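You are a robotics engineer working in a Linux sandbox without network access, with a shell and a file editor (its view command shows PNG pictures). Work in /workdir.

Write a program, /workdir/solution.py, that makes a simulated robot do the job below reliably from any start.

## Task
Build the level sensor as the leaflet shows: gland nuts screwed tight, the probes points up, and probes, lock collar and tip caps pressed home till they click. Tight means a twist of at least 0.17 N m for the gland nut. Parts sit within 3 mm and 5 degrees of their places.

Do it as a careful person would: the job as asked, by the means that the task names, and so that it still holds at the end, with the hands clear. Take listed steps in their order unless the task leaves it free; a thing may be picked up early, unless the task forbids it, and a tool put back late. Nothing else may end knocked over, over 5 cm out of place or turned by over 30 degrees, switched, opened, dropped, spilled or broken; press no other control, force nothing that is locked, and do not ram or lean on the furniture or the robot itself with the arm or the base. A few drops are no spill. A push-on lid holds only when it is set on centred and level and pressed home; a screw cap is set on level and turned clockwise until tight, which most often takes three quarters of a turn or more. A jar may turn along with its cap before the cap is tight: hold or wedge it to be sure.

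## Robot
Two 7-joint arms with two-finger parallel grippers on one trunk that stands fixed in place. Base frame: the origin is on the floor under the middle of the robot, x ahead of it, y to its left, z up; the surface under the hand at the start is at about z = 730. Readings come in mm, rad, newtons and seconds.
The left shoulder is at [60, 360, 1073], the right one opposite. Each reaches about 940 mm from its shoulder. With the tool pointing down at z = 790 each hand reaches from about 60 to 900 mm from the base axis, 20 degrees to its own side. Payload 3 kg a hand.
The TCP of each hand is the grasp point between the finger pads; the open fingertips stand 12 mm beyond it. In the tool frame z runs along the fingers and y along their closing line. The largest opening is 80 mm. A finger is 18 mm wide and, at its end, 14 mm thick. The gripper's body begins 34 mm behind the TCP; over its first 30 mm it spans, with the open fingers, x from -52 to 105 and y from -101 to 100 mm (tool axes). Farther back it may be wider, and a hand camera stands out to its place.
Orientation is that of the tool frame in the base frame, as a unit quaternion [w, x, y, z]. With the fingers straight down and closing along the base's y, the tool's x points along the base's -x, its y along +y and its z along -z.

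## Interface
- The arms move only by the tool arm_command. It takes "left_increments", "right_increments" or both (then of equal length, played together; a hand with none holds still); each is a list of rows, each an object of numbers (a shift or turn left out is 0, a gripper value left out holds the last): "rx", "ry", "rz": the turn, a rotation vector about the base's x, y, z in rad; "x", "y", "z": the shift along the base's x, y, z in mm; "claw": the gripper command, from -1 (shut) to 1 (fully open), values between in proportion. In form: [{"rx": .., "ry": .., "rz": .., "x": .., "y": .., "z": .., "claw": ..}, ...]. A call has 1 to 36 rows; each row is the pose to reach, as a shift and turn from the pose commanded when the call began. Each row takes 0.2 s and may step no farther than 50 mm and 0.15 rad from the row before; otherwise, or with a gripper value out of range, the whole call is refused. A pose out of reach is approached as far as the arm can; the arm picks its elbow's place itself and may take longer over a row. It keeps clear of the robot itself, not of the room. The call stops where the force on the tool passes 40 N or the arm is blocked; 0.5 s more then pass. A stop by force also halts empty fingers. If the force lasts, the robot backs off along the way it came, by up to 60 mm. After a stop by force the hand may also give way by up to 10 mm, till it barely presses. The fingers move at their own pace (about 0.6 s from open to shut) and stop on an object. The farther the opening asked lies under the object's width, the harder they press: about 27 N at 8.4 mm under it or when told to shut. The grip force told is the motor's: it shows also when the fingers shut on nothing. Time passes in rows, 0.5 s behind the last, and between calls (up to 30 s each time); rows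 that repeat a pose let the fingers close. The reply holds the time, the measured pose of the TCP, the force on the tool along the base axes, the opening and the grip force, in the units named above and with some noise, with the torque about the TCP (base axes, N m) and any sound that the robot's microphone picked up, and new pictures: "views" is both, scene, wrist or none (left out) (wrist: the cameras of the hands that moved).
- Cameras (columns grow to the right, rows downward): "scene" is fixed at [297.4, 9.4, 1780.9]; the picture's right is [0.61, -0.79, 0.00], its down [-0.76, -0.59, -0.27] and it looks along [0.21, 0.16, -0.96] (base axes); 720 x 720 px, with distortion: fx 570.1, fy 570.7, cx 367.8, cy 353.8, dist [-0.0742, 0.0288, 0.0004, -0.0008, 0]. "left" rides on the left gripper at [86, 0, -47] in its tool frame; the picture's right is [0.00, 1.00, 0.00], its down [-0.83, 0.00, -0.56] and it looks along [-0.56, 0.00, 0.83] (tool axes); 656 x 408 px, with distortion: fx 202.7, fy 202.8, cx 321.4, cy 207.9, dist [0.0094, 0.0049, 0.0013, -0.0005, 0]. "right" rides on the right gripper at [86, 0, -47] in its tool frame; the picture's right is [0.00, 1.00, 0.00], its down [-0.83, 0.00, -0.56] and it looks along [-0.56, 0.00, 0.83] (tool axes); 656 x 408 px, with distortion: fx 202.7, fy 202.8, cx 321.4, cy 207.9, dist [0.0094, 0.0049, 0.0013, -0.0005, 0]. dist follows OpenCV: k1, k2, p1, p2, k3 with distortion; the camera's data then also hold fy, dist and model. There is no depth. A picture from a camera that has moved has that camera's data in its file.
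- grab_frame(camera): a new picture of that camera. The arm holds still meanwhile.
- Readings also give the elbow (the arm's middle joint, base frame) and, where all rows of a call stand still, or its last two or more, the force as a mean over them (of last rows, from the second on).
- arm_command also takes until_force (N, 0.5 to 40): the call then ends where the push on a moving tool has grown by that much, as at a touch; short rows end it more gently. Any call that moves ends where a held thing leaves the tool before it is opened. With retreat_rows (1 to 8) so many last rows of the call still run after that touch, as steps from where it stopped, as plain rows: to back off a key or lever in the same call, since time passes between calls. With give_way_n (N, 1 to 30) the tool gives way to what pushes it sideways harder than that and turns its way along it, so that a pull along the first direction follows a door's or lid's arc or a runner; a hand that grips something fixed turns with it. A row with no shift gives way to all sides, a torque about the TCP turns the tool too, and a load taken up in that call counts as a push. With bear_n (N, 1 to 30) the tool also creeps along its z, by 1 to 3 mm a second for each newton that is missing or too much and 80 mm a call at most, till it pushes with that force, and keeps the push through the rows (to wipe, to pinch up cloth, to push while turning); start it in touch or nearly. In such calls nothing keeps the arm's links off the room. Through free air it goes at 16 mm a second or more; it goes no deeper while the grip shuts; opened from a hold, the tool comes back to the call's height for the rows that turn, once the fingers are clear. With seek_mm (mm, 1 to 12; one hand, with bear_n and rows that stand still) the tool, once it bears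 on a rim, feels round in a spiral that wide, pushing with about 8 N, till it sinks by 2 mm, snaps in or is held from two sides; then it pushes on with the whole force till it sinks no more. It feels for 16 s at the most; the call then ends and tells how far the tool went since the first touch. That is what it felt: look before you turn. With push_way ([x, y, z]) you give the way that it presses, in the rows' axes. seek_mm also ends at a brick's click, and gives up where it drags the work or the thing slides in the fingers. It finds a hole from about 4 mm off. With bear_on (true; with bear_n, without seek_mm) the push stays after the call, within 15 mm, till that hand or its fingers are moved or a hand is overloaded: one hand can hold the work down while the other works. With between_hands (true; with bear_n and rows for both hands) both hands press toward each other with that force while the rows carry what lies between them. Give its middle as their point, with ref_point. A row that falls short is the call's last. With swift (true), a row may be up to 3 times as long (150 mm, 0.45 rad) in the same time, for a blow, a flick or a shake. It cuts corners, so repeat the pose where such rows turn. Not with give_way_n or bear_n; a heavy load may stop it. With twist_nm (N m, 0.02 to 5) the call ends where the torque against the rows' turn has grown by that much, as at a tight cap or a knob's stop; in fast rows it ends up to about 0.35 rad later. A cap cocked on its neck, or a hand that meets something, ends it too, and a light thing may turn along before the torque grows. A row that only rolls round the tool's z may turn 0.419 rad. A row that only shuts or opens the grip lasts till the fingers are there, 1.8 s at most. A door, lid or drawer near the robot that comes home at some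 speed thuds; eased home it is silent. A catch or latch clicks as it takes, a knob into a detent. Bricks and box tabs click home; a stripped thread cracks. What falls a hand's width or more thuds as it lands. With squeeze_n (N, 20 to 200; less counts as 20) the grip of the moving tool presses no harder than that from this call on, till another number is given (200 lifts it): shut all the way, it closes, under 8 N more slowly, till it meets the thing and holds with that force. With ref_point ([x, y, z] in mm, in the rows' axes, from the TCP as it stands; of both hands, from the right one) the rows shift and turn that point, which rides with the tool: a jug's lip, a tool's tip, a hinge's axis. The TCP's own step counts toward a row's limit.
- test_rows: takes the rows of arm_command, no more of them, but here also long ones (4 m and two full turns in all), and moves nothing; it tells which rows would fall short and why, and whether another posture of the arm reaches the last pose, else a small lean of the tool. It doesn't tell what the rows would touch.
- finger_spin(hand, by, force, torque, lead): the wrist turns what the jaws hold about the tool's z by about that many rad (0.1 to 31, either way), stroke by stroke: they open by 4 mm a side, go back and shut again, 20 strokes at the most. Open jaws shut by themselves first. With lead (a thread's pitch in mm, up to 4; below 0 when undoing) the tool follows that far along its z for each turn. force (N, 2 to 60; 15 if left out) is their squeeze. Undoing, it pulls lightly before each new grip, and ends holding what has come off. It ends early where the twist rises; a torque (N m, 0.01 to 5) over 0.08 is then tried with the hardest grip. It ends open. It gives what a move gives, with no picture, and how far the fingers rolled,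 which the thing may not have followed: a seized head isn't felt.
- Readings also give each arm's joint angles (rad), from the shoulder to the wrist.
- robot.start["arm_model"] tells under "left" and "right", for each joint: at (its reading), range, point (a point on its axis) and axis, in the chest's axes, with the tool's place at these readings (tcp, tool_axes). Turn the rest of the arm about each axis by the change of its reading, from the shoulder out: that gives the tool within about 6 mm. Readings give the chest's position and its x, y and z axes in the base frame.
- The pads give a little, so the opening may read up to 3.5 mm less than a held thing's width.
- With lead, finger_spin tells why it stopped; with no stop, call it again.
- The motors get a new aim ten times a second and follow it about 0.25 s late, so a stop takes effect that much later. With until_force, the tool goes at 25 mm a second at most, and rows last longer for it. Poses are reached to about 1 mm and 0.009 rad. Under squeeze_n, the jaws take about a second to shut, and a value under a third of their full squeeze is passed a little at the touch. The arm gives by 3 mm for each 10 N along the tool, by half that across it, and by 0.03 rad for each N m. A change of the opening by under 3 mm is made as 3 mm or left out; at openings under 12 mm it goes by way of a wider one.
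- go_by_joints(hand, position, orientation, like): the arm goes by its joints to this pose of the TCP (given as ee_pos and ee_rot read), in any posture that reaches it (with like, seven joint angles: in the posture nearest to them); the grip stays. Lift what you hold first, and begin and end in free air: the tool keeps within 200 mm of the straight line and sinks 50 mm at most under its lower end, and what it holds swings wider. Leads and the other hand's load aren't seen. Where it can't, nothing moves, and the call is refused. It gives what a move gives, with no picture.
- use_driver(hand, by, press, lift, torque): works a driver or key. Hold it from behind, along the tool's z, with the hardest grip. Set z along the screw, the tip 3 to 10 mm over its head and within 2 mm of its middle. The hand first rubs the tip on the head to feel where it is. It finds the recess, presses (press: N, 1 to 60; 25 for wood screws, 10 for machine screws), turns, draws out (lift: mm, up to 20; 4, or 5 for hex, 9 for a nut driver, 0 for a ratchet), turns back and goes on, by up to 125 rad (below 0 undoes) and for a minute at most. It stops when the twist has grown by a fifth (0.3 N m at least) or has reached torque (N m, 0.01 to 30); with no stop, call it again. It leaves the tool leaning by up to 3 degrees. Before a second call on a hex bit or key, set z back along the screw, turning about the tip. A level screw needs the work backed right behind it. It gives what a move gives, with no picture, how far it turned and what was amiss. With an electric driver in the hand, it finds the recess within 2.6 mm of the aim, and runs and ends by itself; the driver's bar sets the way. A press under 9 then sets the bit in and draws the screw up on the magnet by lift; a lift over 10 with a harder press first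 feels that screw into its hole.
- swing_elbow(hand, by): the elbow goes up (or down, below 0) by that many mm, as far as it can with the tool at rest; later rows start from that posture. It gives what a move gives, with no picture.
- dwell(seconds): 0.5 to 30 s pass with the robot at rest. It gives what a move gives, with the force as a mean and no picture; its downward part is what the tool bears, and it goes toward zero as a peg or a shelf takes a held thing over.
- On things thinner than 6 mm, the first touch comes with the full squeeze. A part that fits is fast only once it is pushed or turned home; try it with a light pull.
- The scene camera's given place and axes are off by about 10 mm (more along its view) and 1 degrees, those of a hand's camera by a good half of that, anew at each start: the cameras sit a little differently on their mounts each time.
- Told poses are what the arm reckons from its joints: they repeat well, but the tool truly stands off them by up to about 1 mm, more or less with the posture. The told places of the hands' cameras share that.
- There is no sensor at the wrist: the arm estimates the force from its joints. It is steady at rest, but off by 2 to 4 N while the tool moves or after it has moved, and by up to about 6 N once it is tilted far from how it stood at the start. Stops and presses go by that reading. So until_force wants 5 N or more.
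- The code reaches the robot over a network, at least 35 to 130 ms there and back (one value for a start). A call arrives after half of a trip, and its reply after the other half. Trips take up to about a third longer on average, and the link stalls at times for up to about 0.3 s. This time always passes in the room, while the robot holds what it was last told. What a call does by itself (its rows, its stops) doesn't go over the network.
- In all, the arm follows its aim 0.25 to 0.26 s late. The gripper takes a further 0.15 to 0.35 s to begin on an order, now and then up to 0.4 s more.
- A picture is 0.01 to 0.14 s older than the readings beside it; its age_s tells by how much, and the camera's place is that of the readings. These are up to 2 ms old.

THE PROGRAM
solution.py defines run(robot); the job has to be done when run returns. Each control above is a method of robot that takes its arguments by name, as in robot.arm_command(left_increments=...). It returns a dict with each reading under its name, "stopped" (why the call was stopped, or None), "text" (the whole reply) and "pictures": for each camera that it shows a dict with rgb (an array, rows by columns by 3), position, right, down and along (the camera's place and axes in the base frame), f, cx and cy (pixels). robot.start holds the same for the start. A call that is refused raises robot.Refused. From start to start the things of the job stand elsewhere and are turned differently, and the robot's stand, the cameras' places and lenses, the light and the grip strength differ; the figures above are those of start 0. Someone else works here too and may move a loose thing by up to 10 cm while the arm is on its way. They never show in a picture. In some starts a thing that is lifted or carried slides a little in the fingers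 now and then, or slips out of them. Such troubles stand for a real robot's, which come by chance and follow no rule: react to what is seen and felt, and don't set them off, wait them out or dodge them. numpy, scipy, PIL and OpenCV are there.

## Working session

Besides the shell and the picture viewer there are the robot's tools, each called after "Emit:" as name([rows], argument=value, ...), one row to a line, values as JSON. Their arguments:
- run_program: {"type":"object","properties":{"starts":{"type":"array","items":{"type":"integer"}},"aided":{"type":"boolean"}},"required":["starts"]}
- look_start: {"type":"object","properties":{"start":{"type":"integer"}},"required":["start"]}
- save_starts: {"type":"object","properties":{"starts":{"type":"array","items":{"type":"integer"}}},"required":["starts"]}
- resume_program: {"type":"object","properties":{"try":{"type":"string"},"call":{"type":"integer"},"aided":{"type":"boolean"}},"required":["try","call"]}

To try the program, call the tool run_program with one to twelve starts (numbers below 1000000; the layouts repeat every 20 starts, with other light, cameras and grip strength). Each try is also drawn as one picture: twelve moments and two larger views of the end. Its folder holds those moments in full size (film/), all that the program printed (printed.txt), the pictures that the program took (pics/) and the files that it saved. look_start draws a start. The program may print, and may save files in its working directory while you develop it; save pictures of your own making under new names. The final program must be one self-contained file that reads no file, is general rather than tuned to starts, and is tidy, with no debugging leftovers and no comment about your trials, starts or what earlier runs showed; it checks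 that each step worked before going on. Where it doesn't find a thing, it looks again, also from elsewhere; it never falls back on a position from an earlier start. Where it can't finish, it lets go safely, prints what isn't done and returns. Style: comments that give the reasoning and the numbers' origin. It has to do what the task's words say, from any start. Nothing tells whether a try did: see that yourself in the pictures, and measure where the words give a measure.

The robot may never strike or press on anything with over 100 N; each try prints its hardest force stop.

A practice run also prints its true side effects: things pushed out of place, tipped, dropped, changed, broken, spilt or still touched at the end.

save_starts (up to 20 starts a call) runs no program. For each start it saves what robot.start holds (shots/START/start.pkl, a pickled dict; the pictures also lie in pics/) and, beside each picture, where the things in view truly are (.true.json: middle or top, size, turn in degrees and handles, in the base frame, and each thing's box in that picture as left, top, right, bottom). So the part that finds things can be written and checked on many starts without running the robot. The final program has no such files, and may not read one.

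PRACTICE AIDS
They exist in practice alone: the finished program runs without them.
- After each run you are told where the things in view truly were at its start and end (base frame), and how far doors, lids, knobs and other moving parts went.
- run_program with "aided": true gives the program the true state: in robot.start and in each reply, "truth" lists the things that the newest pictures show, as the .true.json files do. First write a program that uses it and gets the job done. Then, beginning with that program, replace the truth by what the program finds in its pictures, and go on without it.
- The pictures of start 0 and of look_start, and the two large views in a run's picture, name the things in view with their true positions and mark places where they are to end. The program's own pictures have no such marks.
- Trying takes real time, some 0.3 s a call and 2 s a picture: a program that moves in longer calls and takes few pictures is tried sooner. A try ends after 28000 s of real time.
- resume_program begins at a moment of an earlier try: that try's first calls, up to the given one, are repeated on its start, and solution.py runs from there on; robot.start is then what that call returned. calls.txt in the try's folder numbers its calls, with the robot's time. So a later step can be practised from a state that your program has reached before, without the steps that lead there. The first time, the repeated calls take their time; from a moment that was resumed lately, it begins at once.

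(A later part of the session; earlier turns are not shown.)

```bash
cd /workdir; cat src/20_sight* src/30_things*
```

```text
# ---------------------------------------------------------------------------
# Seeing. Colours say roughly where a thing is; its outlines say exactly.
# ---------------------------------------------------------------------------

TABLE_RGB = np.array([100., 118., 98.])   # every camera is balanced to show the table so


def ramp(value, none, full):
    return np.clip((value - none) / (full - none), 0, 1)


def hue_near(view, red, blue, red_reach, blue_reach):
    off = np.hypot((view.red - red) / red_reach, (view.blue - blue) / blue_reach)
    return ramp(off, 1.4, 0.6)


# How much each pixel looks like a material, from 0 to 1. red and blue are
# log(R/G) and log(B/G), which shade hardly changes; light is G over the table's G.
LOOKS = {
    'table': lambda v: hue_near(v, -0.17, -0.18, 0.11, 0.11) * ramp(v.light, 0.35, 0.55),
    'wood': lambda v: hue_near(v, 0.21, -0.43, 0.14, 0.17) * ramp(v.light, 0.5, 0.7),
    'white': lambda v: hue_near(v, 0.02, -0.07, 0.14, 0.15) * ramp(v.light, 0.9, 1.2),
    'steel': lambda v: hue_near(v, 0.02, -0.1, 0.11, 0.17) * ramp(v.light, 0.3, 0.5),
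    'blue': lambda v: ramp(v.blue - v.red, 0.15, 0.4),
    'rust': lambda v: hue_near(v, 0.8, -0.37, 0.3, 0.3),
    'brass': lambda v: (np.maximum(ramp(v.blue, -0.5, -0.65), ramp(v.blue, -0.2, -0.3) * ramp(v.light, 1.6, 1.8))
                        * ramp(v.red, -0.28, -0.15) * ramp(v.red + 0.35 * v.blue, 0.22, 0.12)),
    'orange': lambda v: ramp(v.red + 0.35 * v.blue, 0.09, 0.18) * ramp(v.blue, -0.5, -0.62),
    'yellow': lambda v: ramp(v.blue, -0.8, -1.4) * ramp(abs(v.red - 0.25), 0.35, 0.2),
    'red': lambda v: ramp(v.red, 0.6, 1.0) * ramp(v.blue, -0.85, -0.6),
    'green': lambda v: ramp(v.red, -0.25, -0.55) * ramp(v.blue, -0.4, -0.65),
    'black': lambda v: (ramp(v.light, 0.68, 0.45) * ramp(v.red, 0.55, 0.35) * ramp(v.blue, -0.8, -0.55)
                        * np.maximum(ramp(v.red, -0.12, -0.03), ramp(v.light, 0.3, 0.18))),
}

# The mix of R, G and B that is higher inside an outline than around it. A mix is
# linear, so blur doesn't move the edge. None takes any step in colour.
EDGES = {
    'wood': (1, -1, 0), 'blue': (-1, 0, 1), 'black': (-0.4, -0.4, -0.2), 'white': (0, 0, 1),
    'rust': (1, -1, 0), 'orange': (1, -1, 0), 'red': (1, -1, 0), 'green': (-1, 0.7, -0.3),
    'yellow': (0.4, 0.4, -1), 'stud': (1, 0, -1), 'hole': (-0.4, -0.4, -0.2), 'steel': None, 'brass': None,
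}


class Lens:
    """What is learnt about one hand's camera and holds for all its pictures."""

    def __init__(self, picture):
        self.matrix = np.array([[picture['f'], 0, picture['cx']], [0, picture['fy'], picture['cy']], [0, 0, 1.]])
        self.size = picture['rgb'].shape[1::-1]
        self.maps = cv2.initUndistortRectifyMap(self.matrix, np.array(picture['dist'], float), None,
                                                self.matrix, self.size, cv2.CV_32FC1)
        self.gain = np.ones(3)
        self.mount = np.zeros(6)   # from the told place of the camera to the true one


class View:
    """An undistorted picture, with the pose and the opening of the hand that took it."""

    def __init__(self, picture, lens, tool, gap):
        self.lens, self.tool, self.gap = lens, tool, gap
        self.told = pose_of(picture['position'], np.array([picture[k] for k in ('right', 'down', 'along')]).T)
        self.raw = cv2.remap(picture['rgb'].astype(np.float32), *lens.maps, cv2.INTER_CUBIC,
                             borderMode=cv2.BORDER_REPLICATE).clip(0, 255)
        self.balance()

    def balance(self):
        self.rgb = self.raw * self.lens.gain.astype(np.float32)
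        r, g, b = cv2.split(cv2.GaussianBlur(self.rgb, (0, 0), 0.6) + 4)   # the 4 calms the grain in the dark
        self.red, self.blue, self.light = np.log(r / g), np.log(b / g), g / (TABLE_RGB[1] + 4)
        self.looks = {}

    def look(self, material):
        if material not in self.looks:
            self.looks[material] = LOOKS[material](self).astype(np.float32)
        return self.looks[material]

    def camera(self, mount=None):
        return self.told @ nudge(self.lens.mount if mount is None else mount)

    def project(self, points, mount=None):
        seen = carry(inverse(self.camera(mount)), points)
        seen[..., 2] = np.maximum(seen[..., 2], 5)
        return (seen @ self.lens.matrix.T)[..., :2] / seen[..., 2:]

    def paint(self, mask, points, value, rim=0):
        pixels = np.clip(self.project(points), -4000, 4000)
        hull = cv2.convexHull(np.round(pixels * 8).astype(np.int32))
        cv2.fillConvexPoly(mask, hull, value, cv2.LINE_8, 3)
        if rim:
            cv2.polylines(mask, [hull], True, value, 2 * rim, cv2.LINE_8, 3)

    def clear_of(self, pieces=(), fingers=True):
        """The mask of the pixels that show neither the hand nor these convex pieces."""
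        mask = np.zeros(self.rgb.shape[:2], np.uint8)
        mask[5:-26, 7:-7] = 1   # the rims are made up by undistorting; the palm shows in the last rows
        for box in finger_boxes(self.gap) if fingers else ():
            self.paint(mask, carry(self.tool, block(*box)), 0, 3)
        for piece in pieces:
            self.paint(mask, piece, 0, 2)
        return mask


def sample(image, pixels):
    return map_coordinates(image, [pixels[..., 1], pixels[..., 0]], order=1, mode='constant')


Marks = namedtuple('Marks', 'first second share normal edge strong')


def trace(view, mask, pixels, material, reach):
    """Walk round the convex outline of `pixels` and find the picture's edge
    within `reach` pixels of each step."""
    hull = cv2.convexHull(pixels.astype(np.float32), returnPoints=False)[:, 0]
    after = np.roll(hull, -1)
    sides = pixels[after] - pixels[hull]
    lengths = np.linalg.norm(sides, axis=1) + 1e-9
    ends = np.cumsum(lengths)
    count = int(np.clip(ends[-1] / 2, 12, 300))
    walked = (np.arange(count) + 0.5) * ends[-1] / count
    side = np.searchsorted(ends, walked)
    share = 1 - ((ends[side] - walked) / lengths[side])[:, None]
    spots = pixels[hull[side]] + share * sides[side]
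    normals = sides[side][:, ::-1] * (1, -1) / lengths[side][:, None]
    shown = sample(mask, spots) > 0
    side, share, spots, normals = side[shown], share[shown], spots[shown], normals[shown]

    offsets = np.arange(-reach - 1.25, reach + 1.3, 0.5)
    across = spots[:, None] + offsets[:, None] * normals[:, None]
    colours = np.stack([sample(view.rgb[..., i], across) for i in range(3)], -1)
    steps, offsets = colours[:, :-3] - colours[:, 3:], offsets[:-3] + 0.75
    steps = np.linalg.norm(steps, axis=2) if EDGES[material] is None else steps @ EDGES[material]
    likely = steps * np.exp(-0.5 * (offsets / reach) ** 2)
    if material in LOOKS:   # an edge that has the right colour inside it, and there only, comes first
        inside, outside = (sample(view.look(material), spots[:, None] + (offsets + by)[:, None] * normals[:, None])
                           for by in (-1.5, 2))
        likely *= (0.3 + inside) * (1.2 - outside)
    best = np.argmax(likely[:, 1:-1], axis=1) + 1
    before, peak, behind = (steps[np.arange(len(best)), best + i] for i in (-1, 0, 1))
    between = np.clip(0.5 * (before - behind) / np.minimum(before - 2 * peak + behind, -1e-6), -1, 1)
    edges = spots + (offsets[best] + 0.5 * between)[:, None] * normals
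    return Marks(hull[side], after[side], share, normals, edges, peak > 6)   # the grain makes steps of up to 6


def adjust(outlines, doubt, views, masks, reaches=(6, 3, 2, 2)):
    """Find the numbers x for which outlines(x, view), a list of (pixels, material), lie on
    the edges in the views. x is expected within `doubt` of zero. Also returns how
    well the outlines in sight lie on an edge, from 0 to 1."""
    free = np.diag(np.array(doubt, float))[np.nonzero(doubt)]
    scaled = np.zeros(len(free))
    for reach in reaches:
        marks = [[trace(view, mask, pixels, material, reach) for pixels, material in outlines(scaled @ free, view)]
                 for view, mask in zip(views, masks)]
        strong = np.concatenate([mark.strong for row in marks for mark in row])

        def misses(scaled):
            return np.concatenate([
                ((pixels[m.first] * (1 - m.share) + pixels[m.second] * m.share - m.edge) * m.normal).sum(1)
                for view, row in zip(views, marks) for (pixels, _), m in zip(outlines(scaled @ free, view), row)])

        miss = misses(scaled)
        slopes = np.array([(misses(scaled + probe) - miss) / 0.01 for probe in 0.01 * np.eye(len(free))]).T
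        step = np.zeros(len(free))
        for _ in range(6):
            weights = strong / (1 + ((miss + slopes @ step) / (0.25 * reach)) ** 2)   # other things' edges count little
            step = -np.linalg.solve(slopes.T @ (slopes * weights[:, None]) + np.eye(len(free)),
                                    slopes.T @ (weights * miss) + scaled)
        scaled = scaled + step
    on_edge = strong / (1 + misses(scaled) ** 2)
    return scaled @ free, on_edge.sum() / max(len(on_edge), 20)


class Chart:
    """A square grid laid over the table, onto which pictures are thrown."""

    def __init__(self, middle, reach, step):
        self.step = step
        line = np.arange(-reach, reach + step / 2, step)
        self.xy = np.stack(np.meshgrid(middle[0] + line, middle[1] + line, indexing='ij'), -1)

    def of(self, material, height, views, masks, unseen=0.):
        """How much each cell looks like the material if it lies at this height. Things at
        other heights fall on other cells in each view, and so fade."""
        cells = np.dstack([self.xy, np.broadcast_to(height, self.xy.shape[:2])])
        total = count = 0
        for view, mask in zip(views, masks):
            pixels = view.project(cells).astype(np.float32)
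            shown = cv2.remap(mask, pixels, None, cv2.INTER_NEAREST)
            total = total + shown * cv2.remap(view.look(material), pixels, None, cv2.INTER_LINEAR)
            count = count + shown
        return np.where(count, total / np.maximum(count, 1), unseen).astype(np.float32)

    def cover(self, layer, yaw, length, width, ahead=0.):
        """The mean of the layer under a rectangle that is turned by yaw, for each cell."""
        half = int((abs(ahead) + np.hypot(length, width) / 2) / self.step) + 1
        along, across = carry(frame(yaw=-yaw), np.dstack([*np.mgrid[-half:half + 1, -half:half + 1] * self.step,
                                                          np.zeros((2 * half + 1,) * 2)])).transpose(2, 0, 1)[:2]
        kernel = (ramp(abs(along - ahead) - length / 2, self.step / 2, -self.step / 2)
                  * ramp(abs(across) - width / 2, self.step / 2, -self.step / 2))
        return cv2.filter2D(layer, -1, (kernel / kernel.sum()).astype(np.float32), borderType=cv2.BORDER_CONSTANT)

    def patch(self, layer, yaw, length, width, rim):
        """How much more the layer holds in a rectangle than in a rim round it, up to 1."""
        share = length * width / ((length + 2 * rim) * (width + 2 * rim))
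        inner = self.cover(layer, yaw, length, width)
        return inner - (self.cover(layer, yaw, length + 2 * rim, width + 2 * rim) - share * inner) / (1 - share)

    def peaks(self, score, yaws, spacing, count=1):
        """The best (score, place, yaw) of score(yaw), at least `spacing` apart."""
        scores = np.array([score(yaw) for yaw in yaws])
        best, found = scores.max(0), []
        for _ in range(count):
            cell = np.unravel_index(np.argmax(best), best.shape)
            found.append((best[cell], self.xy[cell], yaws[np.argmax(scores[:, cell[0], cell[1]])]))
            best = np.where(np.linalg.norm(self.xy - self.xy[cell], axis=2) < spacing, -9, best)
        return found


def finger_boxes(gap):
    """Each finger's end, its slant and its root as (xs, ys, zs) in tool axes."""
    steps = [((0, 14.3), (-6, 12)), ((7, 23), (-14, -6)), ((13, 32), (-34, -14))]
    return [((-9.5, 9.5), sorted(side * (gap / 2 + y) for y in ys), zs) for ys, zs in steps for side in (-1, 1)]


# ---------------------------------------------------------------------------
# The kit. Sizes are measured on the parts. Each shape has its origin in the
# middle of its foot, with x along its length and z up as it is built in.
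# ---------------------------------------------------------------------------

TABLE = 730.
PITCH = 46.          # from stud to stud
BOARD_HEIGHT = 9.
SUPPORT_TOP = 21.    # over the table: gasket, plate and spacer wait on two ribs each
LEAFLET_LEAN = 29.


class Shape:
    """Convex solids, each (points, material), of which the first is the body. Solids of no
    material are only obstacles. Holes are rings of points in the top or the foot. `hold`
    is the height at which the middle of the pads takes the thing from above."""

    def __init__(self, name, solids, holes=(), hold=0., reversible=False):
        self.name, self.solids, self.holes, self.hold, self.reversible = name, solids, holes, hold, reversible
        body, self.material = solids[0]
        self.length, self.width, self.height = np.ptp(body, axis=0)
        self.round = abs(self.length - self.width) < 1
        self.small = max(self.length, self.height) < 30
        self.bulk = [points for points, _ in solids]
        self.outlined = [solid for solid in solids if solid[1]]


def turned(name, material, profile, holes, hold, reversible=False):
    return Shape(name, [(lathe(profile), material)], [lathe([hole]) for hole in holes], hold, reversible)


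def bar(name, material, length, width, height, bore, hold):
    return Shape(name, [(slab(length, width, (0, height)), material)],
                 [lathe([(bore, height)], (k * PITCH, 0)) for k in (-1, 0, 1)], hold)


def board(name, fittings):
    return Shape(name, [(slab(260, 250, (0, BOARD_HEIGHT)), 'wood')] + fittings)


def ribs(x, y, length):
    return [(slab(length, 9, (BOARD_HEIGHT, SUPPORT_TOP), (x, y + side * 23)), None) for side in (-1, 1)]


def pins(radius, height, places, material='black'):
    return [(rod(radius, (BOARD_HEIGHT, BOARD_HEIGHT + height), at), material) for at in places]


HEAD = Shape('sensor head', [(slab(155.5, 75.3, (0.5, 43.5)), 'blue'), (slab(20, 20, (12, 32), (87, 0)), None)]
             + [(rod(6, (44, 63.5), (k * PITCH, 0), 20), 'stud') for k in (-1, 0, 1)], hold=34)
GASKET = bar('gasket', 'rust', 136, 40, 4, bore=6.6, hold=5)
PLATE = bar('mounting plate', 'steel', 184, 50, 5, bore=6.6, hold=5)
PLATE.outlined = [(slab(184, 50, (4.7, 5)), 'steel')]   # its sides mirror what it lies on
SPACER = bar('spacer bar', 'white', 116, 22, 9, bore=2.6, hold=7)
NUT = turned('gland nut', 'brass', [(11.8, 0), (11.8, 14), (10.7, 18)], [(2.9, 18), (6.2, 0)], hold=14)
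PROBE = turned('probe', 'steel', [(2, 0), (2, 195), (0.5, 199)], [], hold=181)
SLEEVES = {colour: turned(colour + ' sleeve', colour, [(5.8, 0), (5.8, 122)], [(2.5, 122), (2.5, 0)], 114, True)
           for colour in ('yellow', 'red', 'green')}
COLLAR = turned('lock collar', 'orange', [(7.8, 0), (7.8, 10)], [(2.3, 10), (2.3, 0)], 11, True)
CAP = turned('tip cap', 'black', [(5.8, 0), (5.8, 19.5), (3.8, 22)], [], hold=15)

# What the two boards hold in fixed slots, as (shape, x, y, height over the table).
ROD_SLOTS = [(GASKET, -62, 0, SUPPORT_TOP), (PLATE, 10, 0, SUPPORT_TOP)] + [(PROBE, 85, y, 13) for y in (-15, 35, 85)]
SLEEVE_SLOTS = [(SPACER, 20, 40, SUPPORT_TOP)] + [
    (SLEEVES[colour], 90, y, BOARD_HEIGHT) for colour, y in (('green', 20), ('yellow', -35), ('red', -90))]
ROD_BOARD = board('board of the probes', ribs(-62, 0, 50) + ribs(10, 0, 60)
                  + [(slab(25, 129.3, (BOARD_HEIGHT, 43.2), (85.2, 35)), 'black')])
SLEEVE_BOARD = board('board of the sleeves', ribs(20, 40, 32) + pins(5, 6.5, [(-72, y) for y in (90, 40, -10)])
                     + pins(1.7, 8.5, [(-72, -59), (-72, -99), (-25, -99), (20, -58)], None)
                     + pins(2, 50, [slot[1:3] for slot in SLEEVE_SLOTS[1:]], None))

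# An A3 sheet that leans back; as an obstacle it is a flight of steps.
LEAFLET = Shape('leaflet', [(carry(frame(tilt=LEAFLET_LEAN), slab(0.1, 420, (0, 301))), 'white')])
LEAFLET.bulk = [block((z * np.tan(np.radians(LEAFLET_LEAN)) - 3, 200), (-214, 214), (0, z + 12))
                for z in range(0, 263, 12)]


class Seat(namedtuple('Seat', 'shape side stud foot mouth fastening')):
    """Where a part goes and which hand brings it. The studs count -1, 0, 1 toward the cable gland.
    Over the table, the part's foot first meets the work at `mouth` and ends at `foot`."""

    def __str__(self):
        which = ('on the outer stud', 'in the middle', 'at the cable gland')[self.stud + 1]
        return f'{self.shape.name} {which}' if self.shape.round else self.shape.name


# The leaflet's steps. The heights add up from the head's top at 44, its studs' at 64
# and the probes' points at 234.5.
STUDS = (1, 0, -1)
SEATS = ([Seat(GASKET, 'left', 0, 44, 64, 'lay'), Seat(PLATE, 'left', 0, 48, 64, 'lay')]
         + [Seat(NUT, 'right', stud, 53, 64, 'screw') for stud in STUDS]
         + [Seat(PROBE, 'left', stud, 35.5, 71, 'click') for stud in STUDS]
         + [Seat(SLEEVES[colour], 'right', stud, 71, 234.5, 'lay')
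            for colour, stud in (('yellow', -1), ('red', 0), ('green', 1))]
         + [Seat(SPACER, 'right', 0, 193, 234.5, 'lay'), Seat(COLLAR, 'right', 0, 202, 234.5, 'click')]
         + [Seat(CAP, 'right', stud, 219.5, 234.5, 'click') for stud in STUDS])


class Part:
    """A thing and where it is believed to be."""

    def __init__(self, shape, pose):
        self.shape, self.pose = shape, pose

    @property
    def foot(self):
        return self.pose[:3, 3]

    @property
    def axis(self):
        return self.pose[:3, 2]

    @property
    def middle(self):
        return carry(self.pose, (0, 0, self.shape.height / 2))

    @property
    def solids(self):
        return [carry(self.pose, points) for points, _ in self.shape.solids]

    def end_for_end(self):
        return Part(self.shape, self.pose @ frame((0, 0, self.shape.height), tilt=180))

    def outlines_from(self, view):
        """The (points, material) that have an outline in this view. A hole seen at a slant has none."""
        eye = carry(inverse(self.pose), view.camera()[:3, 3])
        facing = [hole for hole in self.shape.holes
                  if (eye - hole[0])[2] * np.sign(hole[0, 2] - 1) > 0.4 * np.linalg.norm(eye - hole[0])]
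        return self.shape.outlined + [(hole, 'hole') for hole in facing]


def resting(shape, place, ground, yaw, tilt=0.):
    """A part with its middle over `place` and its lowest point on the ground."""
    lift = abs(np.cos(np.radians(tilt))) * shape.height / 2 + np.sin(np.radians(tilt)) * shape.width / 2
    return Part(shape, frame((*place[:2], ground + lift), yaw, tilt) @ frame((0, 0, -shape.height / 2)))
```

```bash
cd /workdir; cat src/40_scene* src/50_hand*
```

```text
# ---------------------------------------------------------------------------
# The scene: all that is known to be on the table.
# ---------------------------------------------------------------------------

Fit = namedtuple('Fit', 'part score')

SEEN = 0.4   # fits to the real parts score 0.5 to 0.8, fits to anything else under 0.35


class Scene:
    def __init__(self):
        self.boards, self.parts = [], []

    def ground(self, xy):
        """The height of the table or the board at these places."""
        height = np.full(np.shape(xy)[:-1], TABLE)
        for each in self.boards:
            local = np.abs((xy - each.pose[:2, 3]) @ each.pose[:2, :2])
            height = height + BOARD_HEIGHT * (local < (each.shape.length / 2, each.shape.width / 2)).all(-1)
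        return height

    def solids(self, without=()):
        """The convex pieces that block the view. The thin pins don't, and parts may stand on them."""
        return ([solid for each in self.boards for solid in each.solids[1:] if np.ptp(solid[:, 0]) > 5]
                + [solid for part in self.parts if part not in without for solid in part.solids])

    def relief(self, margin, without=()):
        return Relief([carry(thing.pose, points) for thing in self.boards + self.parts if thing not in without
                       for points in thing.shape.bulk], margin)

    def masks(self, part, views, without=()):
        """For each view, the pixels where nothing is in front of the part."""
        solids, masks = self.solids(without), []
        for view in views:
            eye = view.camera()[:3, 3]
            masks.append(view.clear_of([solid for solid in solids if hides(solid, part, eye)]))
        return masks

    def fit(self, part, views, doubt, masks=None, pivot=None, reaches=(6, 3, 2, 2)):
        """Move a copy of the part onto its edges in the views. `doubt` is how far it may
        shift along and turn about the axes of `pivot`; those of the base if left out."""
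        masks = masks or self.masks(part, views, [part])
        pivot = frame(part.middle) if pivot is None else pivot
        local = inverse(pivot) @ part.pose
        drawn = {view: part.outlines_from(view) for view in views}

        def outlines(x, view):
            pose = pivot @ nudge(x) @ local
            return [(view.project(carry(pose, points)), material) for points, material in drawn[view]]

        x, on_edges = adjust(outlines, doubt, views, masks, reaches)
        moved = Part(part.shape, pivot @ nudge(x) @ local)
        return Fit(moved, on_edges * np.sqrt(contrast(moved, views, masks)))

    def spots(self, shape, middle, reach, views, count, without=()):
        """Where the colour of this shape gathers, as lists of the poses that it may have there."""
        chart = Chart(middle, reach, 2 if shape.width < 30 else 4)
        ground = self.ground(chart.xy)
        masks = [view.clear_of(self.solids(without)) for view in views]

        def search(heights, length, width, yaws):
            layer = np.mean([chart.of(shape.material, ground + z, views, masks) for z in heights], 0)
            return chart.peaks(lambda yaw: chart.patch(layer, yaw, length, width, 3 * chart.step), yaws, 15, count)

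        if shape.small:
            found = [(score, place, [(0, 0), (0, 180), *itertools.product(yaw + np.arange(0, 360, 45), (45, 90))])
                     for score, place, yaw in search([shape.width / 2], max(shape.height, shape.width) * 0.9,
                                                     shape.width * 0.9, np.arange(0, 180, 15))]
        elif shape.round:
            standing = search(np.linspace(0.1, 0.9, 5) * shape.height, shape.width, shape.width, [0])
            lying = search([shape.width / 2], shape.height, shape.width, np.arange(0, 180, 2))
            found = ([(score, place, [(0, 0)]) for score, place, _ in standing]
                     + [(score, place, [(yaw, 90), (yaw + 180, 90)]) for score, place, yaw in lying])
        else:
            flat = search(np.array([0.1, 0.5, 0.9]) * shape.height, shape.length, shape.width, np.arange(0, 180, 5))
            found = [(score, place, [(yaw, 0)]) for score, place, yaw in flat]
        return [[resting(shape, place, self.ground(place), *attitude) for attitude in attitudes]
                for score, place, attitudes in sorted(found, key=lambda spot: -spot[0])[:count] if score > 0.12]

    def best(self, guesses, views, without=()):
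        """The best fit that comes of these guesses at one thing."""
        shape = guesses[0].shape
        masks = self.masks(guesses[0], views, without)
        tipping = 20 if shape.small else 3
        doubt = (4, 4, 4, tipping, tipping, 20)
        fits = [self.fit(guess, views, doubt, masks, reaches=(7, 4, 3) if shape.small else (12, 8, 5, 3))
                for guess in guesses]
        fits = [self.fit(fit.part, views, doubt, masks, reaches=(4, 3, 2, 2))
                for fit in sorted(fits, key=lambda fit: -fit.score)[:3]]
        best = max(fits, key=lambda fit: fit.score)
        if not shape.round:
            return best

        # Most things stand or lie level; the pictures have to show it clearly if one doesn't.
        fits = [best, self.fit(best.part.end_for_end(), views, doubt, masks, reaches=(3, 2, 2))]
        ranked = [(fit.score, fit) for fit in fits]
        for part, _ in fits:
            tilt = 90 * round(tilt_of(part.pose) / 90)
            level = resting(shape, part.middle, self.ground(part.middle[:2]), bearing(part.axis), tilt)
            fit = self.fit(level, views, (3, 3, 0.7, 0, 0, 10), masks, reaches=(4, 3, 2, 2))
            ranked.append((fit.score + (0.06, 0.04, 0)[tilt // 90], fit))
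        return max(ranked, key=lambda pair: pair[0])[1]


def hides(solid, part, eye):
    """Whether the solid is in front of the part: it is on the eye's side of the plane that parts them best."""
    own = part.solids[0]
    normals = np.array([UP, -UP, *(heading(yaw) for yaw in range(0, 360, 15))])
    near, far = (solid @ normals.T).min(0), (own @ normals.T).max(0)
    best = np.argmax(near - far)
    if near[best] - far[best] < -2.5:   # one is threaded through the other
        return np.ptp(solid[:, :2], axis=0).max() > np.ptp(own[:, :2], axis=0).max() and part.shape is not PROBE
    return eye @ normals[best] > far[best]


def contrast(part, views, masks):
    """How much more the part's colour shows on its body than just around it, from 0 to 1."""
    inside, around = [], []
    for view, mask in zip(views, masks):
        zones = np.zeros_like(mask)
        view.paint(zones, part.solids[0], 1, rim=3)
        view.paint(zones, part.solids[0], 2)
        inside.append(view.look(part.shape.material)[zones * mask == 2])
        around.append(view.look(part.shape.material)[zones * mask == 1])
    inside, around = np.concatenate(inside), np.concatenate(around)
    return max(inside.mean() - around.mean(), 0) if len(inside) and len(around) else 0


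class Relief:
    """The height of the things over each mm of the table, widened by a margin. A hand that
    is above it can also come and go straight up."""

    CORNER, SIZE = np.array([0, -700]), np.array([1200, 1800])

    def __init__(self, solids, margin):
        self.top = np.full(self.SIZE, TABLE, np.float32)
        for solid in sorted(solids, key=lambda solid: solid[:, 2].max()):
            hull = cv2.convexHull(np.round((solid[:, :2] - self.CORNER)[:, ::-1] * 8).astype(np.int32))
            cv2.fillConvexPoly(self.top, hull, solid[:, 2].max(), cv2.LINE_8, 3)
            cv2.polylines(self.top, [hull], True, solid[:, 2].max(), round(2 * margin), cv2.LINE_8, 3)

    def at(self, points):
        cells = np.clip(np.round(points[..., :2] - self.CORNER).astype(int), 0, self.SIZE - 1)
        return self.top[cells[..., 0], cells[..., 1]]

    def depth_of(self, points):
        return np.max(self.at(points) - points[:, 2])


# Palm, plug, camera and wrist in tool axes.
HAND_BODY = np.vstack([block(*box, 12) for box in (
    ((-32, 32), (-103, 103), (-160, -34)), ((-53, -25), (-21, 21), (-110, -44)),
    ((25, 106), (-24, 24), (-110, -34)), ((-60, 60), (-60, 60), (-270, -160)))])


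@lru_cache(maxsize=None)
def finger_points(gap):
    return np.vstack([block(*box, 3) for box in finger_boxes(gap)])


class Clearance:
    """Tells how far a hand has to be raised to be clear of the scene. Its body,
    which is known less well than the fingers, keeps a wider margin."""

    def __init__(self, scene, margin, without=()):
        self.near, self.wide = scene.relief(margin, without), scene.relief(margin + 6, without)

    def lift(self, stance, gaps, load=()):
        pose = stance.pose
        points = np.vstack([finger_points(round(gap)) for gap in gaps] + [np.reshape(load, (-1, 3))])
        return max(self.near.depth_of(carry(pose, points)) + 0.7, self.wide.depth_of(carry(pose, HAND_BODY)) + 3)


# ---------------------------------------------------------------------------
# The hands.
# ---------------------------------------------------------------------------

class Mishap(Exception):
    """Something went wrong that another go may put right."""


class Link:
    """The robot, its newest readings, and the count of click fits that have taken and still hold."""

    def __init__(self, robot):
        self.robot, self.reading, self.clicks = robot, robot.start, 0

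    def call(self, control, **arguments):
        try:
            self.reading = getattr(self.robot, control)(**arguments)
        except self.robot.Refused as refusal:
            raise Mishap(f'the robot refused a move: {refusal}') from None
        heard = str(self.reading.get('heard', ''))
        self.clicks += heard.count('snap') - heard.count('pop')
        return self.reading['stopped']


# One way to do something: the stance to go to, one that has to be in reach from
# there, the opening to arrive with and the width that the fingers will shut on.
Choice = namedtuple('Choice', 'cost stance then gap width', defaults=(None, None, None))


class Hand:
    WIDE = 80.
    SPAN = 712.   # from the shoulder to the wrist; the stretched arm makes 719

    def __init__(self, link, scene, side):
        self.link, self.scene, self.side = link, scene, side
        self.leftward = 1 if side == 'left' else -1
        self.shoulder = np.array(link.reading['chest position']) + (60, 360 * self.leftward, 0)
        self.lens = Lens(link.reading['pictures'][side])
        self.margin = 30.   # until the camera is calibrated, things may stand 15 mm off
        self.load = self.grip = self.load_width = None   # the part in the fingers and its pose in tool axes

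    @property
    def tool(self):
        w, *xyz = self.link.reading[self.side + '_ee_rot']
        return pose_of(self.link.reading[self.side + '_ee_pos'], Rotation.from_quat([*xyz, w]).as_matrix())

    @property
    def gap(self):
        return self.link.reading[self.side + '_finger_gap']

    @property
    def push(self):
        return self.link.reading[self.side + '_ft_force'][2]

    @property
    def stance(self):
        tool = self.tool
        yaw = bearing(tool[:3, 1]) - 90
        lean = np.degrees(np.arctan2(-tool[:3, 2] @ heading(yaw), -tool[2, 2]))
        return self.wound(Stance(tool[:3, 3], yaw, lean))

    @property
    def load_points(self):
        if not self.load:
            return ()
        shape = self.load.shape
        return carry(self.grip, slab(shape.length, shape.width, (0, shape.height), step=8))

    def twist(self, stance):
        """How far the last joint is from the middle of its range, which runs 164 degrees each way."""
        return wrap(stance.yaw - bearing(stance.place - self.shoulder) + 45 * self.leftward)

    def wound(self, stance):
        """The same pose, with the whole turns of its yaw as the wrist has them."""
        return stance._replace(yaw=bearing(stance.place - self.shoulder) - 45 * self.leftward + self.twist(stance))

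    def strain(self, stance):
        """A cost for stances near the arm's limits. The wrist is 207 mm behind the TCP and 88 mm aside."""
        along = stance.pose[:3, 2]
        to_wrist = stance.place - 207 * along - self.shoulder
        axial = to_wrist @ along
        span = np.hypot(axial, np.linalg.norm(to_wrist - axial * along) - 88)
        twist = abs(self.twist(stance))
        if span > self.SPAN or twist > 150:
            return np.inf
        return 0.5 * max(span - self.SPAN + 25, 0) + 0.02 * twist + 0.2 * max(twist - 120, 0)

    def rows(self, path):
        start, last, rows = self.tool, np.zeros(3), []
        for stance in path:
            turn = Rotation.from_matrix(stance.pose[:3, :3] @ start[:3, :3].T).as_rotvec()
            if np.linalg.norm(turn - last) > np.pi:   # past half a turn, the vector would jump
                turn *= 1 - 2 * np.pi / np.linalg.norm(turn)
            last = turn
            rows.append(dict(zip(('x', 'y', 'z', 'rx', 'ry', 'rz'), [*(stance.place - start[:3, 3]), *turn])))
        return rows

    def send(self, rows, **options):
        """Play rows. With until_force, tells whether they ended at a touch; any other stop is a mishap."""
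        rows = [{name: float(value) for name, value in row.items()} for row in rows]
        stopped = self.link.call('arm_command', **{self.side + '_increments': rows}, **options)
        upset = stopped and 'until_force' not in options
        if self.load:
            self.load.pose = self.tool @ self.grip
            if upset:
                self.link.call('dwell', seconds=1.5)   # for the fingers to close, if they are empty
            if not self.shut_on(self.load_width):
                lost, self.load = self.load, None
                raise Mishap(f'the {lost.shape.name} slipped out of the fingers')
        if upset:
            raise Mishap(f'the {self.side} arm was stopped: {stopped}')
        return bool(stopped)

    def shut_on(self, width):
        return abs(self.gap + 0.5 - width) < 2   # the pads give by about 0.5 mm

    def open(self, gap):
        if abs(self.gap - gap) > 1.5:
            self.send([{'claw': min(gap, self.WIDE) / 40 - 1}])

    def take(self, part, width):
        self.send([{'claw': -1}])
        if not self.shut_on(width):
            found = self.gap
            self.open(max(found, width) + 8)
            raise Mishap(f'the fingers shut to {found:.1f} mm, which is not the {part.shape.name}')
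        grip = inverse(self.tool) @ part.pose
        if part.shape is not HEAD and abs(grip[1, 2]) < 0.5:   # flat pads centre a thing and turn it parallel
            grip = frame((grip[0, 3], 0, grip[2, 3]), tilt=np.degrees(np.arctan2(grip[0, 2], grip[2, 2])))
        self.load, self.grip, self.load_width = part, grip, width
        part.pose = self.tool @ grip

    def release(self):
        self.load = None
        self.open(self.load_width + 9)

    def follow(self, goal, pace=40.):
        """Go straight to a stance. `pace` is the mm of a row."""
        while True:
            path = path_through([self.stance, self.wound(goal)], pace, 7.5)
            rows = self.rows(path[:35])
            self.send(rows + rows[-1:])
            if len(path) <= 35:
                return

    def settle(self, miss):
        """Shift till miss() is nought. The arm falls short of a small step, so it may take some goes."""
        for _ in range(3):
            if np.linalg.norm(miss()) > 0.3:
                self.send([dict(zip('xyz', miss()))] * 2)

    def rise(self, by):
        if by > 0.1:
            self.send([{'z': z} for z in spread(0, by, 15)[1:]])

    def lower(self, by, force, pace=4.):
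        """Go straight down till the push has grown by `force`; tells whether it did."""
        return by > 0.1 and self.send([{'z': -z} for z in spread(0, by, max(pace, by / 35))[1:]], until_force=force)

    def route(self, goal, gap, room):
        """Up, across and down, no higher than the things on the way call for."""
        start, goal = self.stance, self.wound(goal)
        corners = [start, goal]
        if abs(goal.yaw - start.yaw) > 20:   # a hand that leans far can't swing round
            corners[1:1] = [end._replace(lean=np.clip(end.lean, -35, 35)) for end in corners if abs(end.lean) > 36]
        load = self.load_points
        height = 8 + max(start.place[2] + room.lift(start, [self.gap, (self.gap + gap) / 2, gap], load),
                         *(step.place[2] + room.lift(step, [gap], load) for step in path_through(corners, 10, 4)))
        return [start] + [corner.raised(max(height - corner.place[2], 0)) for corner in corners] + [goal]

    def reaches(self, corners):
        rows = self.rows(path_through(corners, 150, 40)[:36])
        rows = [{name: float(value) for name, value in row.items()} for row in rows]
        return 'fall short' not in self.link.robot.test_rows(**{self.side + '_increments': rows})['text']

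    def travel(self, choices):
        """Go by the cheapest of the choices that the arm can follow through, and return it."""
        room = Clearance(self.scene, self.margin, [self.load])
        for choice in sorted((each for each in choices if each.cost < np.inf), key=lambda each: each.cost)[:15]:
            gap = choice.gap or self.gap
            corners = self.route(choice.stance, gap, room)
            if not self.reaches(corners + [self.wound(choice.then or choice.stance)]):
                continue
            self.rise(corners[1].place[2] - corners[0].place[2])
            self.open(gap)
            for corner in corners[2:-1]:
                self.follow(corner)
            if corners[-2].place[2] > corners[-1].place[2]:
                self.follow(corners[-1], 14)   # so slowly that a hit would stay under 100 N
            return choice
        raise Mishap(f'the {self.side} arm found no way to where it has to go')

    def park(self):
        place = np.array([330., 560., 1100.] if self.side == 'left' else [330., -380., 1100.])
        self.travel([Choice(abs(yaw), Stance(place, yaw, 0)) for yaw in (0, -45, 45)])

    def look(self):
        picture = self.link.robot.grab_frame(camera=self.side)['pictures'][self.side]
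        return View(picture, self.lens, self.tool, self.gap)

    def look_round(self, target, count, rise=25., without=()):
        """Pictures of a place from different sides, as near as the surroundings allow. `rise` is
        the least height of the TCP over it."""
        gap, load = self.gap if self.load else self.WIDE, self.load_points
        room, blocking = Clearance(self.scene, self.margin, [self.load]), self.scene.relief(2, [self.load, *without])
        choices = []
        for yaw, ahead in itertools.product(range(0, 360, 15), (130, 70, 25, -20, -70)):
            stance = Stance(target + heading(yaw) * ahead + UP * rise, yaw, 0)
            stance = self.wound(stance.raised(max(room.lift(stance, [gap], load) + 9, 0)))
            sight = carry(stance.pose, (86, 0, -47)) - target
            slant = np.degrees(np.arctan2(86 - ahead, sight[2]))
            hidden = blocking.depth_of(target + np.linspace(0.15, 1, 60)[:, None] * sight) > 0
            # Near is good, and so is a slant of 30 degrees: it shows top and side, in the picture's middle.
            cost = 0.3 * np.linalg.norm(sight) + abs(slant - 30) + 80 * hidden + self.strain(stance)
            choices.append(Choice(cost, stance, gap=gap))

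        views, yaws = [], []
        for _ in range(count):
            def further_cost(yaw):
                return sum(1.5 * max(75 - abs(wrap(yaw - used)), 0) for used in yaws) + 0.1 * abs(yaw - self.stance.yaw)
            chosen = self.travel([each._replace(cost=each.cost + further_cost(each.stance.yaw)) for each in choices])
            yaws.append(chosen.stance.yaw)
            views.append(self.look())
        return views
```

```bash
cd /workdir; cat src/60_survey*; sed -n 1,260p src/70_job.py
```

```text
# ---------------------------------------------------------------------------
# Taking stock: cameras, boards, leaflet and loose parts.
# ---------------------------------------------------------------------------

def balance_white(view):
    """Set the camera's gains by the green of the table."""
    chart = Chart((600, 200), 200, 8)
    pixels = view.project(np.dstack([chart.xy, np.full(chart.xy.shape[:2], TABLE)]))
    colours = np.stack([sample(view.raw[..., i], pixels) for i in range(3)], -1)[sample(view.clear_of(), pixels) > 0]
    green = colours[colours[:, 1] > colours[:, ::2].max(1)]
    if len(green) < 100:
        raise Mishap('the table is not in sight')
    view.lens.gain = TABLE_RGB / np.median(green, 0)
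    view.balance()


def find_boards(views):
    """The board of the probes, on the left, and that of the sleeves."""
    chart, masks = Chart((600, 200), 750, 5), [view.clear_of() for view in views]
    layer = chart.of('wood', TABLE + BOARD_HEIGHT, views, masks) - chart.of('table', TABLE, views, masks)
    found = chart.peaks(lambda yaw: chart.patch(layer, yaw, 260, 250, 20), np.arange(-32, 33, 4), 250, 2)
    if found[1][0] < 0.6:   # a board on the bare table would score 2
        raise Mishap('the two boards are not in sight')
    return [Part(shape, frame((*place, TABLE), yaw))
            for shape, (_, place, yaw) in zip((ROD_BOARD, SLEEVE_BOARD), sorted(found, key=lambda peak: -peak[1][1]))]


def find_leaflet(scene, views):
    """At each height the sheet is a white line, further back the higher it is; under and over it there is none."""
    chart, masks = Chart((750, 250), 450, 8), [view.clear_of() for view in views]
    layers = {z: chart.of('white', TABLE + z, views, masks, unseen=0.4) for z in (-15, 15, 70, 130, 190, 248, 280)}

    def score(yaw):
        total = 0
        for z, layer in layers.items():
            back = z * np.tan(np.radians(LEAFLET_LEAN))
            line = chart.cover(layer, yaw, 8, 420, back)
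            beyond_ends = 8 * chart.cover(layer, yaw, 8, 480, back) - 7 * line
            total = total + (line - beyond_ends if 0 < z < LEAFLET.height else -line)
        return total

    _, place, yaw = chart.peaks(score, np.arange(-45, 46, 3), 100)[0]
    fit = scene.fit(Part(LEAFLET, frame((*place, TABLE), yaw)), views, (15, 15, 0, 0, 0, 4), masks,
                    reaches=(10, 6, 4, 3, 3))
    if fit.score < 0.25:
        raise Mishap('the leaflet is not in sight')
    return fit.part


def calibrate(plank, views):
    """Find the camera's true mount and the board's true place at once: only the right
    mount puts the board in the same place from all sides. Returns the board's pose."""
    def placed(x):
        return plank.pose @ frame((x[6], x[7], 0), x[8])

    def outlines(x, view):
        return [(view.project(carry(placed(x), plank.shape.solids[0][0]), x[:6]), 'wood')]

    x, on_edges = adjust(outlines, (6, 6, 9, 0.8, 0.8, 0.8, 12, 12, 3), views, [view.clear_of() for view in views],
                         reaches=(24, 14, 8, 4, 2, 2))
    if on_edges < 0.6:
        raise Mishap(f'the outline of the {plank.shape.name} does not fit')
    views[0].lens.mount = x[:6]
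    return placed(x)


def with_gland_ahead(head, views):
    """The head's body is the same both ways round; the black cable gland tells its ends apart."""
    ways = [head.pose, head.pose @ frame(yaw=180)]
    blackness = []
    for pose in ways:
        body, gland = Part(HEAD, pose).solids[:2]
        seen = [np.zeros(0)]
        for view in views:
            zone = np.zeros(view.light.shape, np.uint8)
            view.paint(zone, gland, 1)
            seen.append(view.look('black')[zone * view.clear_of([body]) > 0])
        seen = np.concatenate(seen)
        blackness.append(seen.mean() if len(seen) > 40 else 0.2)
    if abs(blackness[0] - blackness[1]) < 0.13:
        raise Mishap('the cable gland is not in sight')
    return ways[np.argmax(blackness)]


class Tabletop:
    """Where the bare table is, for finding room to put things."""

    def __init__(self, scene, views, head):
        self.scene, self.chart = scene, Chart((600, 200), 700, 5)
        self.cells = np.dstack([self.chart.xy, np.zeros(self.chart.xy.shape[:2])])
        solids = scene.solids()
        green = self.chart.of('table', TABLE, views, [view.clear_of(solids) for view in views]) > 0.5
        under_things = Relief([solid for part in scene.parts if part.shape.small or part is head
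                               for solid in part.solids], 25).at(self.cells) > TABLE
        self.bare = cv2.morphologyEx(np.uint8(green | under_things), cv2.MORPH_CLOSE, np.ones((3, 3))) > 0

    def room(self, without):
        """For each cell, how far it is to the end of the bare table, and to anything that stands up."""
        top = self.scene.relief(3, without).at(self.cells)
        return [self.chart.step * cv2.distanceTransform(np.uint8(free), cv2.DIST_L2, 5)
                for free in (self.bare & (top <= TABLE), top <= TABLE + BOARD_HEIGHT)]

    def least_along(self, layer, yaw, length):
        """The least value of the layer along a line through each cell."""
        half = length / 2 / self.chart.step
        line = np.zeros((2 * int(half) + 3,) * 2, np.uint8)
        ends = [tuple(int(round(int(half) + 1 + side * half * value)) for value in heading(yaw)[1::-1])
                for side in (-1, 1)]
        return cv2.erode(layer, cv2.line(line, *ends, 1))


# ---------------------------------------------------------------------------
# The job.
# ---------------------------------------------------------------------------

STANDOFF = 22.   # over a grip, for the last look
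HOVER = 2.5      # over the mouth of a hole, between tries
ROUNDS = 9       # goes at one step; turning a part over takes some of them

# A probe finds its hole from 1.2 mm off, the other parts from more. These rings leave no place farther than that.
SEARCH = [(0, 0)] + [radius * heading(yaw)[:2] for radius, count in ((1.7, 6), (3.3, 10))
                     for yaw in np.arange(count) * 360 / count]


def carrying(grip, pose, yaw):
    """The stance that holds a part with this grip upright at the place of `pose`."""
    lean = np.degrees(np.arctan2(grip[0, 2], -grip[2, 2]))
    return Stance(pose[:3, 3] - Stance(np.zeros(3), yaw, lean).pose[:3, :3] @ grip[:3, 3], yaw, lean)


class Job:
    def __init__(self, robot):
        self.link, self.scene = Link(robot), Scene()
        self.hands = {side: Hand(self.link, self.scene, side) for side in ('left', 'right')}
        self.hand = self.head = self.tabletop = None
        self.built = {}       # seat: part, for all that is threaded onto the head
        self.tight = set()    # the seats of the nuts that have been screwed tight
        self.done = []
        self.rooms = []       # the clearances round the work, with a tight and a wide margin
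        self.fresh = None     # pictures of the work, while nothing has touched it since
        self.round = 0
        self.chance = np.random.default_rng(0)

    def persist(self, step, *arguments):
        """Have goes at a step till it tells that it is done."""
        for self.round in range(ROUNDS):
            try:
                if step(*arguments):
                    return True
            except Mishap as mishap:
                print(f'Trying again: {mishap}.')
        return False

    def turn_to(self, side):
        """Only one hand is over the table at a time."""
        if self.hand is not self.hands[side]:
            if self.hand:
                self.hand.park()
            self.hand, self.fresh = self.hands[side], None
        return self.hand

    # -- Finding things ------------------------------------------------------

    def survey(self):
        scene, views = self.scene, []
        scene.boards, scene.parts = [], []
        aside = 50 * heading(100 * self.round) * min(self.round, 2)   # each further go looks from elsewhere
        for hand, y in zip(self.hands.values(), (420, -130)):
            hand.travel([Choice(0, Stance(aside + (400, y, 1110), 0, 0), gap=Hand.WIDE)])
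            views.append(hand.look())
            balance_white(views[-1])
        overviews, self.hand = views[:], self.hands['left']
        scene.boards = find_boards(overviews)
        scene.parts = [find_leaflet(scene, overviews)]

        for side, plank, slots in zip(('right', 'left'), scene.boards[::-1], (SLEEVE_SLOTS, ROD_SLOTS)):
            hand = self.turn_to(side)
            stock = [Part(shape, plank.pose @ frame(place, 90)) for shape, *place in slots]
            scene.parts += stock
            close = hand.look_round(plank.middle, 4, rise=175 + 15 * self.round, without=scene.parts + [plank])
            plank.pose, hand.margin = calibrate(plank, close), 12.
            for part, (_, *place) in zip(stock, slots):
                part.pose = plank.pose @ frame(place, 90)
            views += close
            if side == 'right':
                for shape, count in ((NUT, 3), (COLLAR, 1), (CAP, 3)):
                    self.gather(shape, plank.middle, 240, close, count)
        scene.parts[0] = find_leaflet(scene, overviews)
        heads = self.gather(HEAD, (scene.boards[0].middle + scene.boards[1].middle) / 2, 400, views, 1)
        self.head = heads[0] if heads else self.search(HEAD, (scene.boards[0].middle + scene.boards[1].middle) / 2)
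        self.head.pose = frame((*self.head.foot[:2], TABLE), bearing(self.head.pose[:, 0]))
        self.tabletop = Tabletop(scene, views, self.head)
        return True

    def gather(self, shape, middle, reach, views, count):
        """Add to the scene up to `count` things of this shape that it doesn't hold yet."""
        spots = self.scene.spots(shape, middle, reach, views, 2 * count + 1)
        found = []
        for fit in sorted((self.scene.best(guesses, views) for guesses in spots), key=lambda fit: -fit.score):
            known = any(np.linalg.norm(fit.part.middle - part.middle) < 0.4 * (shape.width + part.shape.width)
                        for part in self.scene.parts if part.shape is not LEAFLET)
            if fit.score > SEEN and not known and len(found) < count:
                found.append(fit.part)
                self.scene.parts.append(fit.part)
        return found

    def search(self, shape, near):
        """Look for a thing round the place where it was last, and then all over this hand's side of the table."""
        plank = self.scene.boards[self.hand.side == 'right']
        around = [carry(plank.pose, (x, y, 0)) for x in (-70, 110) for y in (-110, 110, -310 * self.hand.leftward)]
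        for place in [near] + sorted(around, key=lambda place: apart(place, near)):
            place = np.array([*place[:2], TABLE + 10])
            views = self.hand.look_round(place, 3, rise=120 + shape.length / 2)
            found = self.gather(shape, place, 150 + shape.length / 2, views, 1)
            if found:
                return found[0]
        raise Mishap(f'no {shape.name} is to be seen')

    def examine(self, part):
        """Measure from close by how a part lies. If it isn't there, it is struck from the scene."""
        shape, scene = part.shape, self.scene
        top = part.middle + part.axis * np.sign(part.axis[2]) * abs(part.axis[2]) * max(shape.height / 2 - 25, 0)
        views = self.hand.look_round(top, 3 if shape.small else 2, rise=25 + shape.length / 3, without=[part])
        guesses = [part] + sum(scene.spots(shape, part.middle, 30, views, 1, [part]) if shape.small else [], [])
        fit = scene.best(guesses, views, [part])
        if fit.score < SEEN or apart(fit.part.middle, part.middle) > 35:
            scene.parts.remove(part)
            return None
        part.pose = fit.part.pose
        return views

    def locate(self, shape):
        """The nearest spare part of this shape, freshly measured."""
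        spare = [part for part in self.scene.parts if part.shape is shape and part not in self.built.values()]
        near = self.scene.boards[self.hand.side == 'right'].middle
        if spare:
            part = min(spare, key=lambda part: apart(part.middle, self.hand.stance.place))
            if self.examine(part):
                return part
            near = part.middle
        part = self.search(shape, near)
        if not self.examine(part):
            raise Mishap(f'what looked like a {shape.name} is none')
        return part

    # -- Keeping track of the work -------------------------------------------

    def move_work(self, pose):
        change = pose @ inverse(self.head.pose)
        slight = apart(pose[:3, 3], self.head.foot) < 1.5 and abs(bearing(change[:, 0])) < 1
        for part in self.built.values():
            if not (slight and part.shape is PROBE):   # their points are measured better by themselves
                part.pose = change @ part.pose
        self.head.pose = pose

    def track(self, views):
        """Measure the head and the probes' points anew; tells whether the head is about where it was."""
        fit = self.scene.fit(self.head, views, (3, 3, 0, 0, 0, 2))
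        if fit.score < SEEN:
            return False
        self.move_work(fit.part.pose)
        for part in self.built.values():
            if part.shape is PROBE and len(views) > 1:
                fit = self.scene.fit(part, views, (0.3, 0.3, 0.5, 0.3, 0.3, 0), pivot=frame(part.foot),
                                     reaches=(3, 2, 2))
                part.pose = fit.part.pose if fit.score > 0.25 else part.pose
        return True

    def find_work(self):
        """Search for the head after someone has moved it."""
        work, self.scene.parts = self.scene.parts, [part for part in self.scene.parts if part is not self.head]
        try:
            found = self.search(HEAD, self.head.middle)
        finally:
            self.scene.parts = work
        if abs(wrap(bearing(found.pose[:, 0]) - bearing(self.head.pose[:, 0]))) > 90:
            found.pose = found.pose @ frame(yaw=180)
        self.move_work(frame((*found.foot[:2], TABLE), bearing(found.pose[:, 0])))

    def inspect(self):
        if not self.fresh:
            work = [self.head, *self.built.values()]
            top = max(solid[:, 2].max() for part in work for solid in part.solids)
            views = self.hand.look_round(np.array([*self.head.foot[:2], top - 15]), 2, rise=70, without=work)
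            if not self.track(views):
                self.find_work()
                raise Mishap('the sensor head was not where it had been')
            if not self.built:
                self.head.pose = with_gland_ahead(self.head, views)
            self.fresh = views
        return self.fresh

    def mouth(self, seat):
        """The pose of a part as its foot meets the work."""
        pose = self.head.pose @ frame((seat.stud * PITCH, 0, seat.mouth))
        if seat.foot < 70:
            return pose
        points = {other.stud: carry(part.pose, (0, 0, PROBE.height))
                  for other, part in self.built.items() if other.shape is PROBE}
        middle = points[seat.stud] if seat.shape.round else np.mean(list(points.values()), 0)
        return frame((*middle[:2], pose[2, 3]), bearing(points[1] - points[-1]))

    def is_in(self, part, seat):
        """Whether a part has gone a good way into its seat."""
        mouth = self.mouth(seat)[:3, 3]
        return (apart(part.foot, mouth) < 5 and tilt_of(part.pose) < 12
                and -4 < part.foot[2] - TABLE - seat.foot < 0.75 * (seat.mouth - seat.foot))

    def found_in(self, seat, views):
        """The part that the pictures show in a seat, home or not."""
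        known = [part for part in self.scene.parts if part.shape is seat.shape and part is not self.hand.load
                 and apart(part.foot, self.mouth(seat)[:3, 3]) < 20]
        guesses = [Part(seat.shape, frame(UP * (z - seat.mouth)) @ self.mouth(seat))
                   for z in spread(seat.foot, (seat.foot + 3 * seat.mouth) / 4, 8)[:5]]
        masks = self.scene.masks(guesses[0], views, known)
        fits = [self.scene.fit(guess, views, (1, 1, 2, 1, 1, 1), masks, reaches=(4, 3, 2, 2)) for guess in guesses]
        fit = max(fits, key=lambda fit: fit.score + 0.08 * (fit is fits[0]))
        self.built.pop(seat, None)
        if fit.score < SEEN * 0.7 or not self.is_in(fit.part, seat):
            return None
        self.scene.parts = [part for part in self.scene.parts if part not in known] + [fit.part]
        self.built[seat] = fit.part
        return fit.part

    def is_home(self, part, seat):
        clicks_due = sum(other.fastening == 'click' for other in self.built)
        fast = {'lay': True, 'screw': seat in self.tight, 'click': self.link.clicks >= clicks_due}[seat.fastening]
        return fast and part.foot[2] - TABLE - seat.foot < 2.5 and tilt_of(part.pose) < 4

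    # -- Picking up ----------------------------------------------------------

    def holds_on(self, part):
        """All the ways to put the pads on a part, as (cost, stance, width between the pads)."""
        shape, tilt = part.shape, tilt_of(part.pose)
        if not shape.round:
            along = part.pose[:3, 0]
            slides = (0, -8, 8) if shape is HEAD else (0, -8, 8, *np.outer((-1, 1), (0.25, 0.32)).ravel() * shape.length)
            for yaw, lean, slide in itertools.product(bearing(along) + np.array([0, 180]), (0, -15, 15), slides):
                stance = Stance(carry(part.pose, (slide, 0, shape.hold)), yaw, lean)
                yield abs(slide) + abs(lean), stance.shifted(-4 * stance.pose[:3, 2]), shape.width
            return

        upright = not 8 < tilt < 172
        yaws = np.arange(0, 360, 15) if upright else bearing(part.axis) + np.array([0, 180])
        for yaw, lean, slide in itertools.product(yaws, (0, -12, -20, 12, 24, 36), (0,) if upright else (0, -3, 3, -6, 6)):
            along = Stance(part.middle, yaw, lean).pose[:3, 2]
            hold = part.middle + part.axis * (slide - (shape.hold - shape.height / 2) * (part.axis @ along))
            yield 1.5 * abs(slide) + 0.4 * abs(lean), Stance(hold - 4 * along, yaw, lean), shape.width
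        if shape.small and abs(tilt - 90) < 15:   # by its ends, to get it away from what it lies against
            for yaw, slide in itertools.product(bearing(part.axis) + np.array([90, 270]), (0, -3, 3, -6, 6)):
                yield 60 + abs(slide), Stance(part.middle + heading(yaw) * slide + 4 * UP, yaw, 0), shape.height

    def plan_grips(self, part, seat):
        shape, hand = part.shape, self.hand
        # The fingertips have to get past the widest line of a round thing, and 2.5 mm past the top of any.
        lowest = part.solids[0][:, 2].max() - 2.5
        ways = [part, part.end_for_end()] if shape.reversible else [part]
        choices, put_costs = [], {}
        for penalty, slack, margin in ((0, 6, 4), (12, 4, 2), (30, 2.5, 1)):
            room = Clearance(self.scene, margin, [part])
            for cost, stance, width in self.holds_on(part):
                gap = min(width + 2 * slack, Hand.WIDE)
                lift = max(room.lift(stance, [width, gap]), 0)
                stance = stance.raised(lift)
                if lift > 7 or stance.place[2] - 12 > lowest or hand.strain(stance) == np.inf:
                    continue
                if seat:
                    grips = [inverse(stance.pose) @ way.pose for way in ways]
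                    key = tuple(np.round([*grips[0][:3, 2] * 10, *grips[0][:3, 3] / 5]))
                    if key not in put_costs:
                        put_costs[key] = min(self.put_cost(seat, grip) for grip in grips)
```

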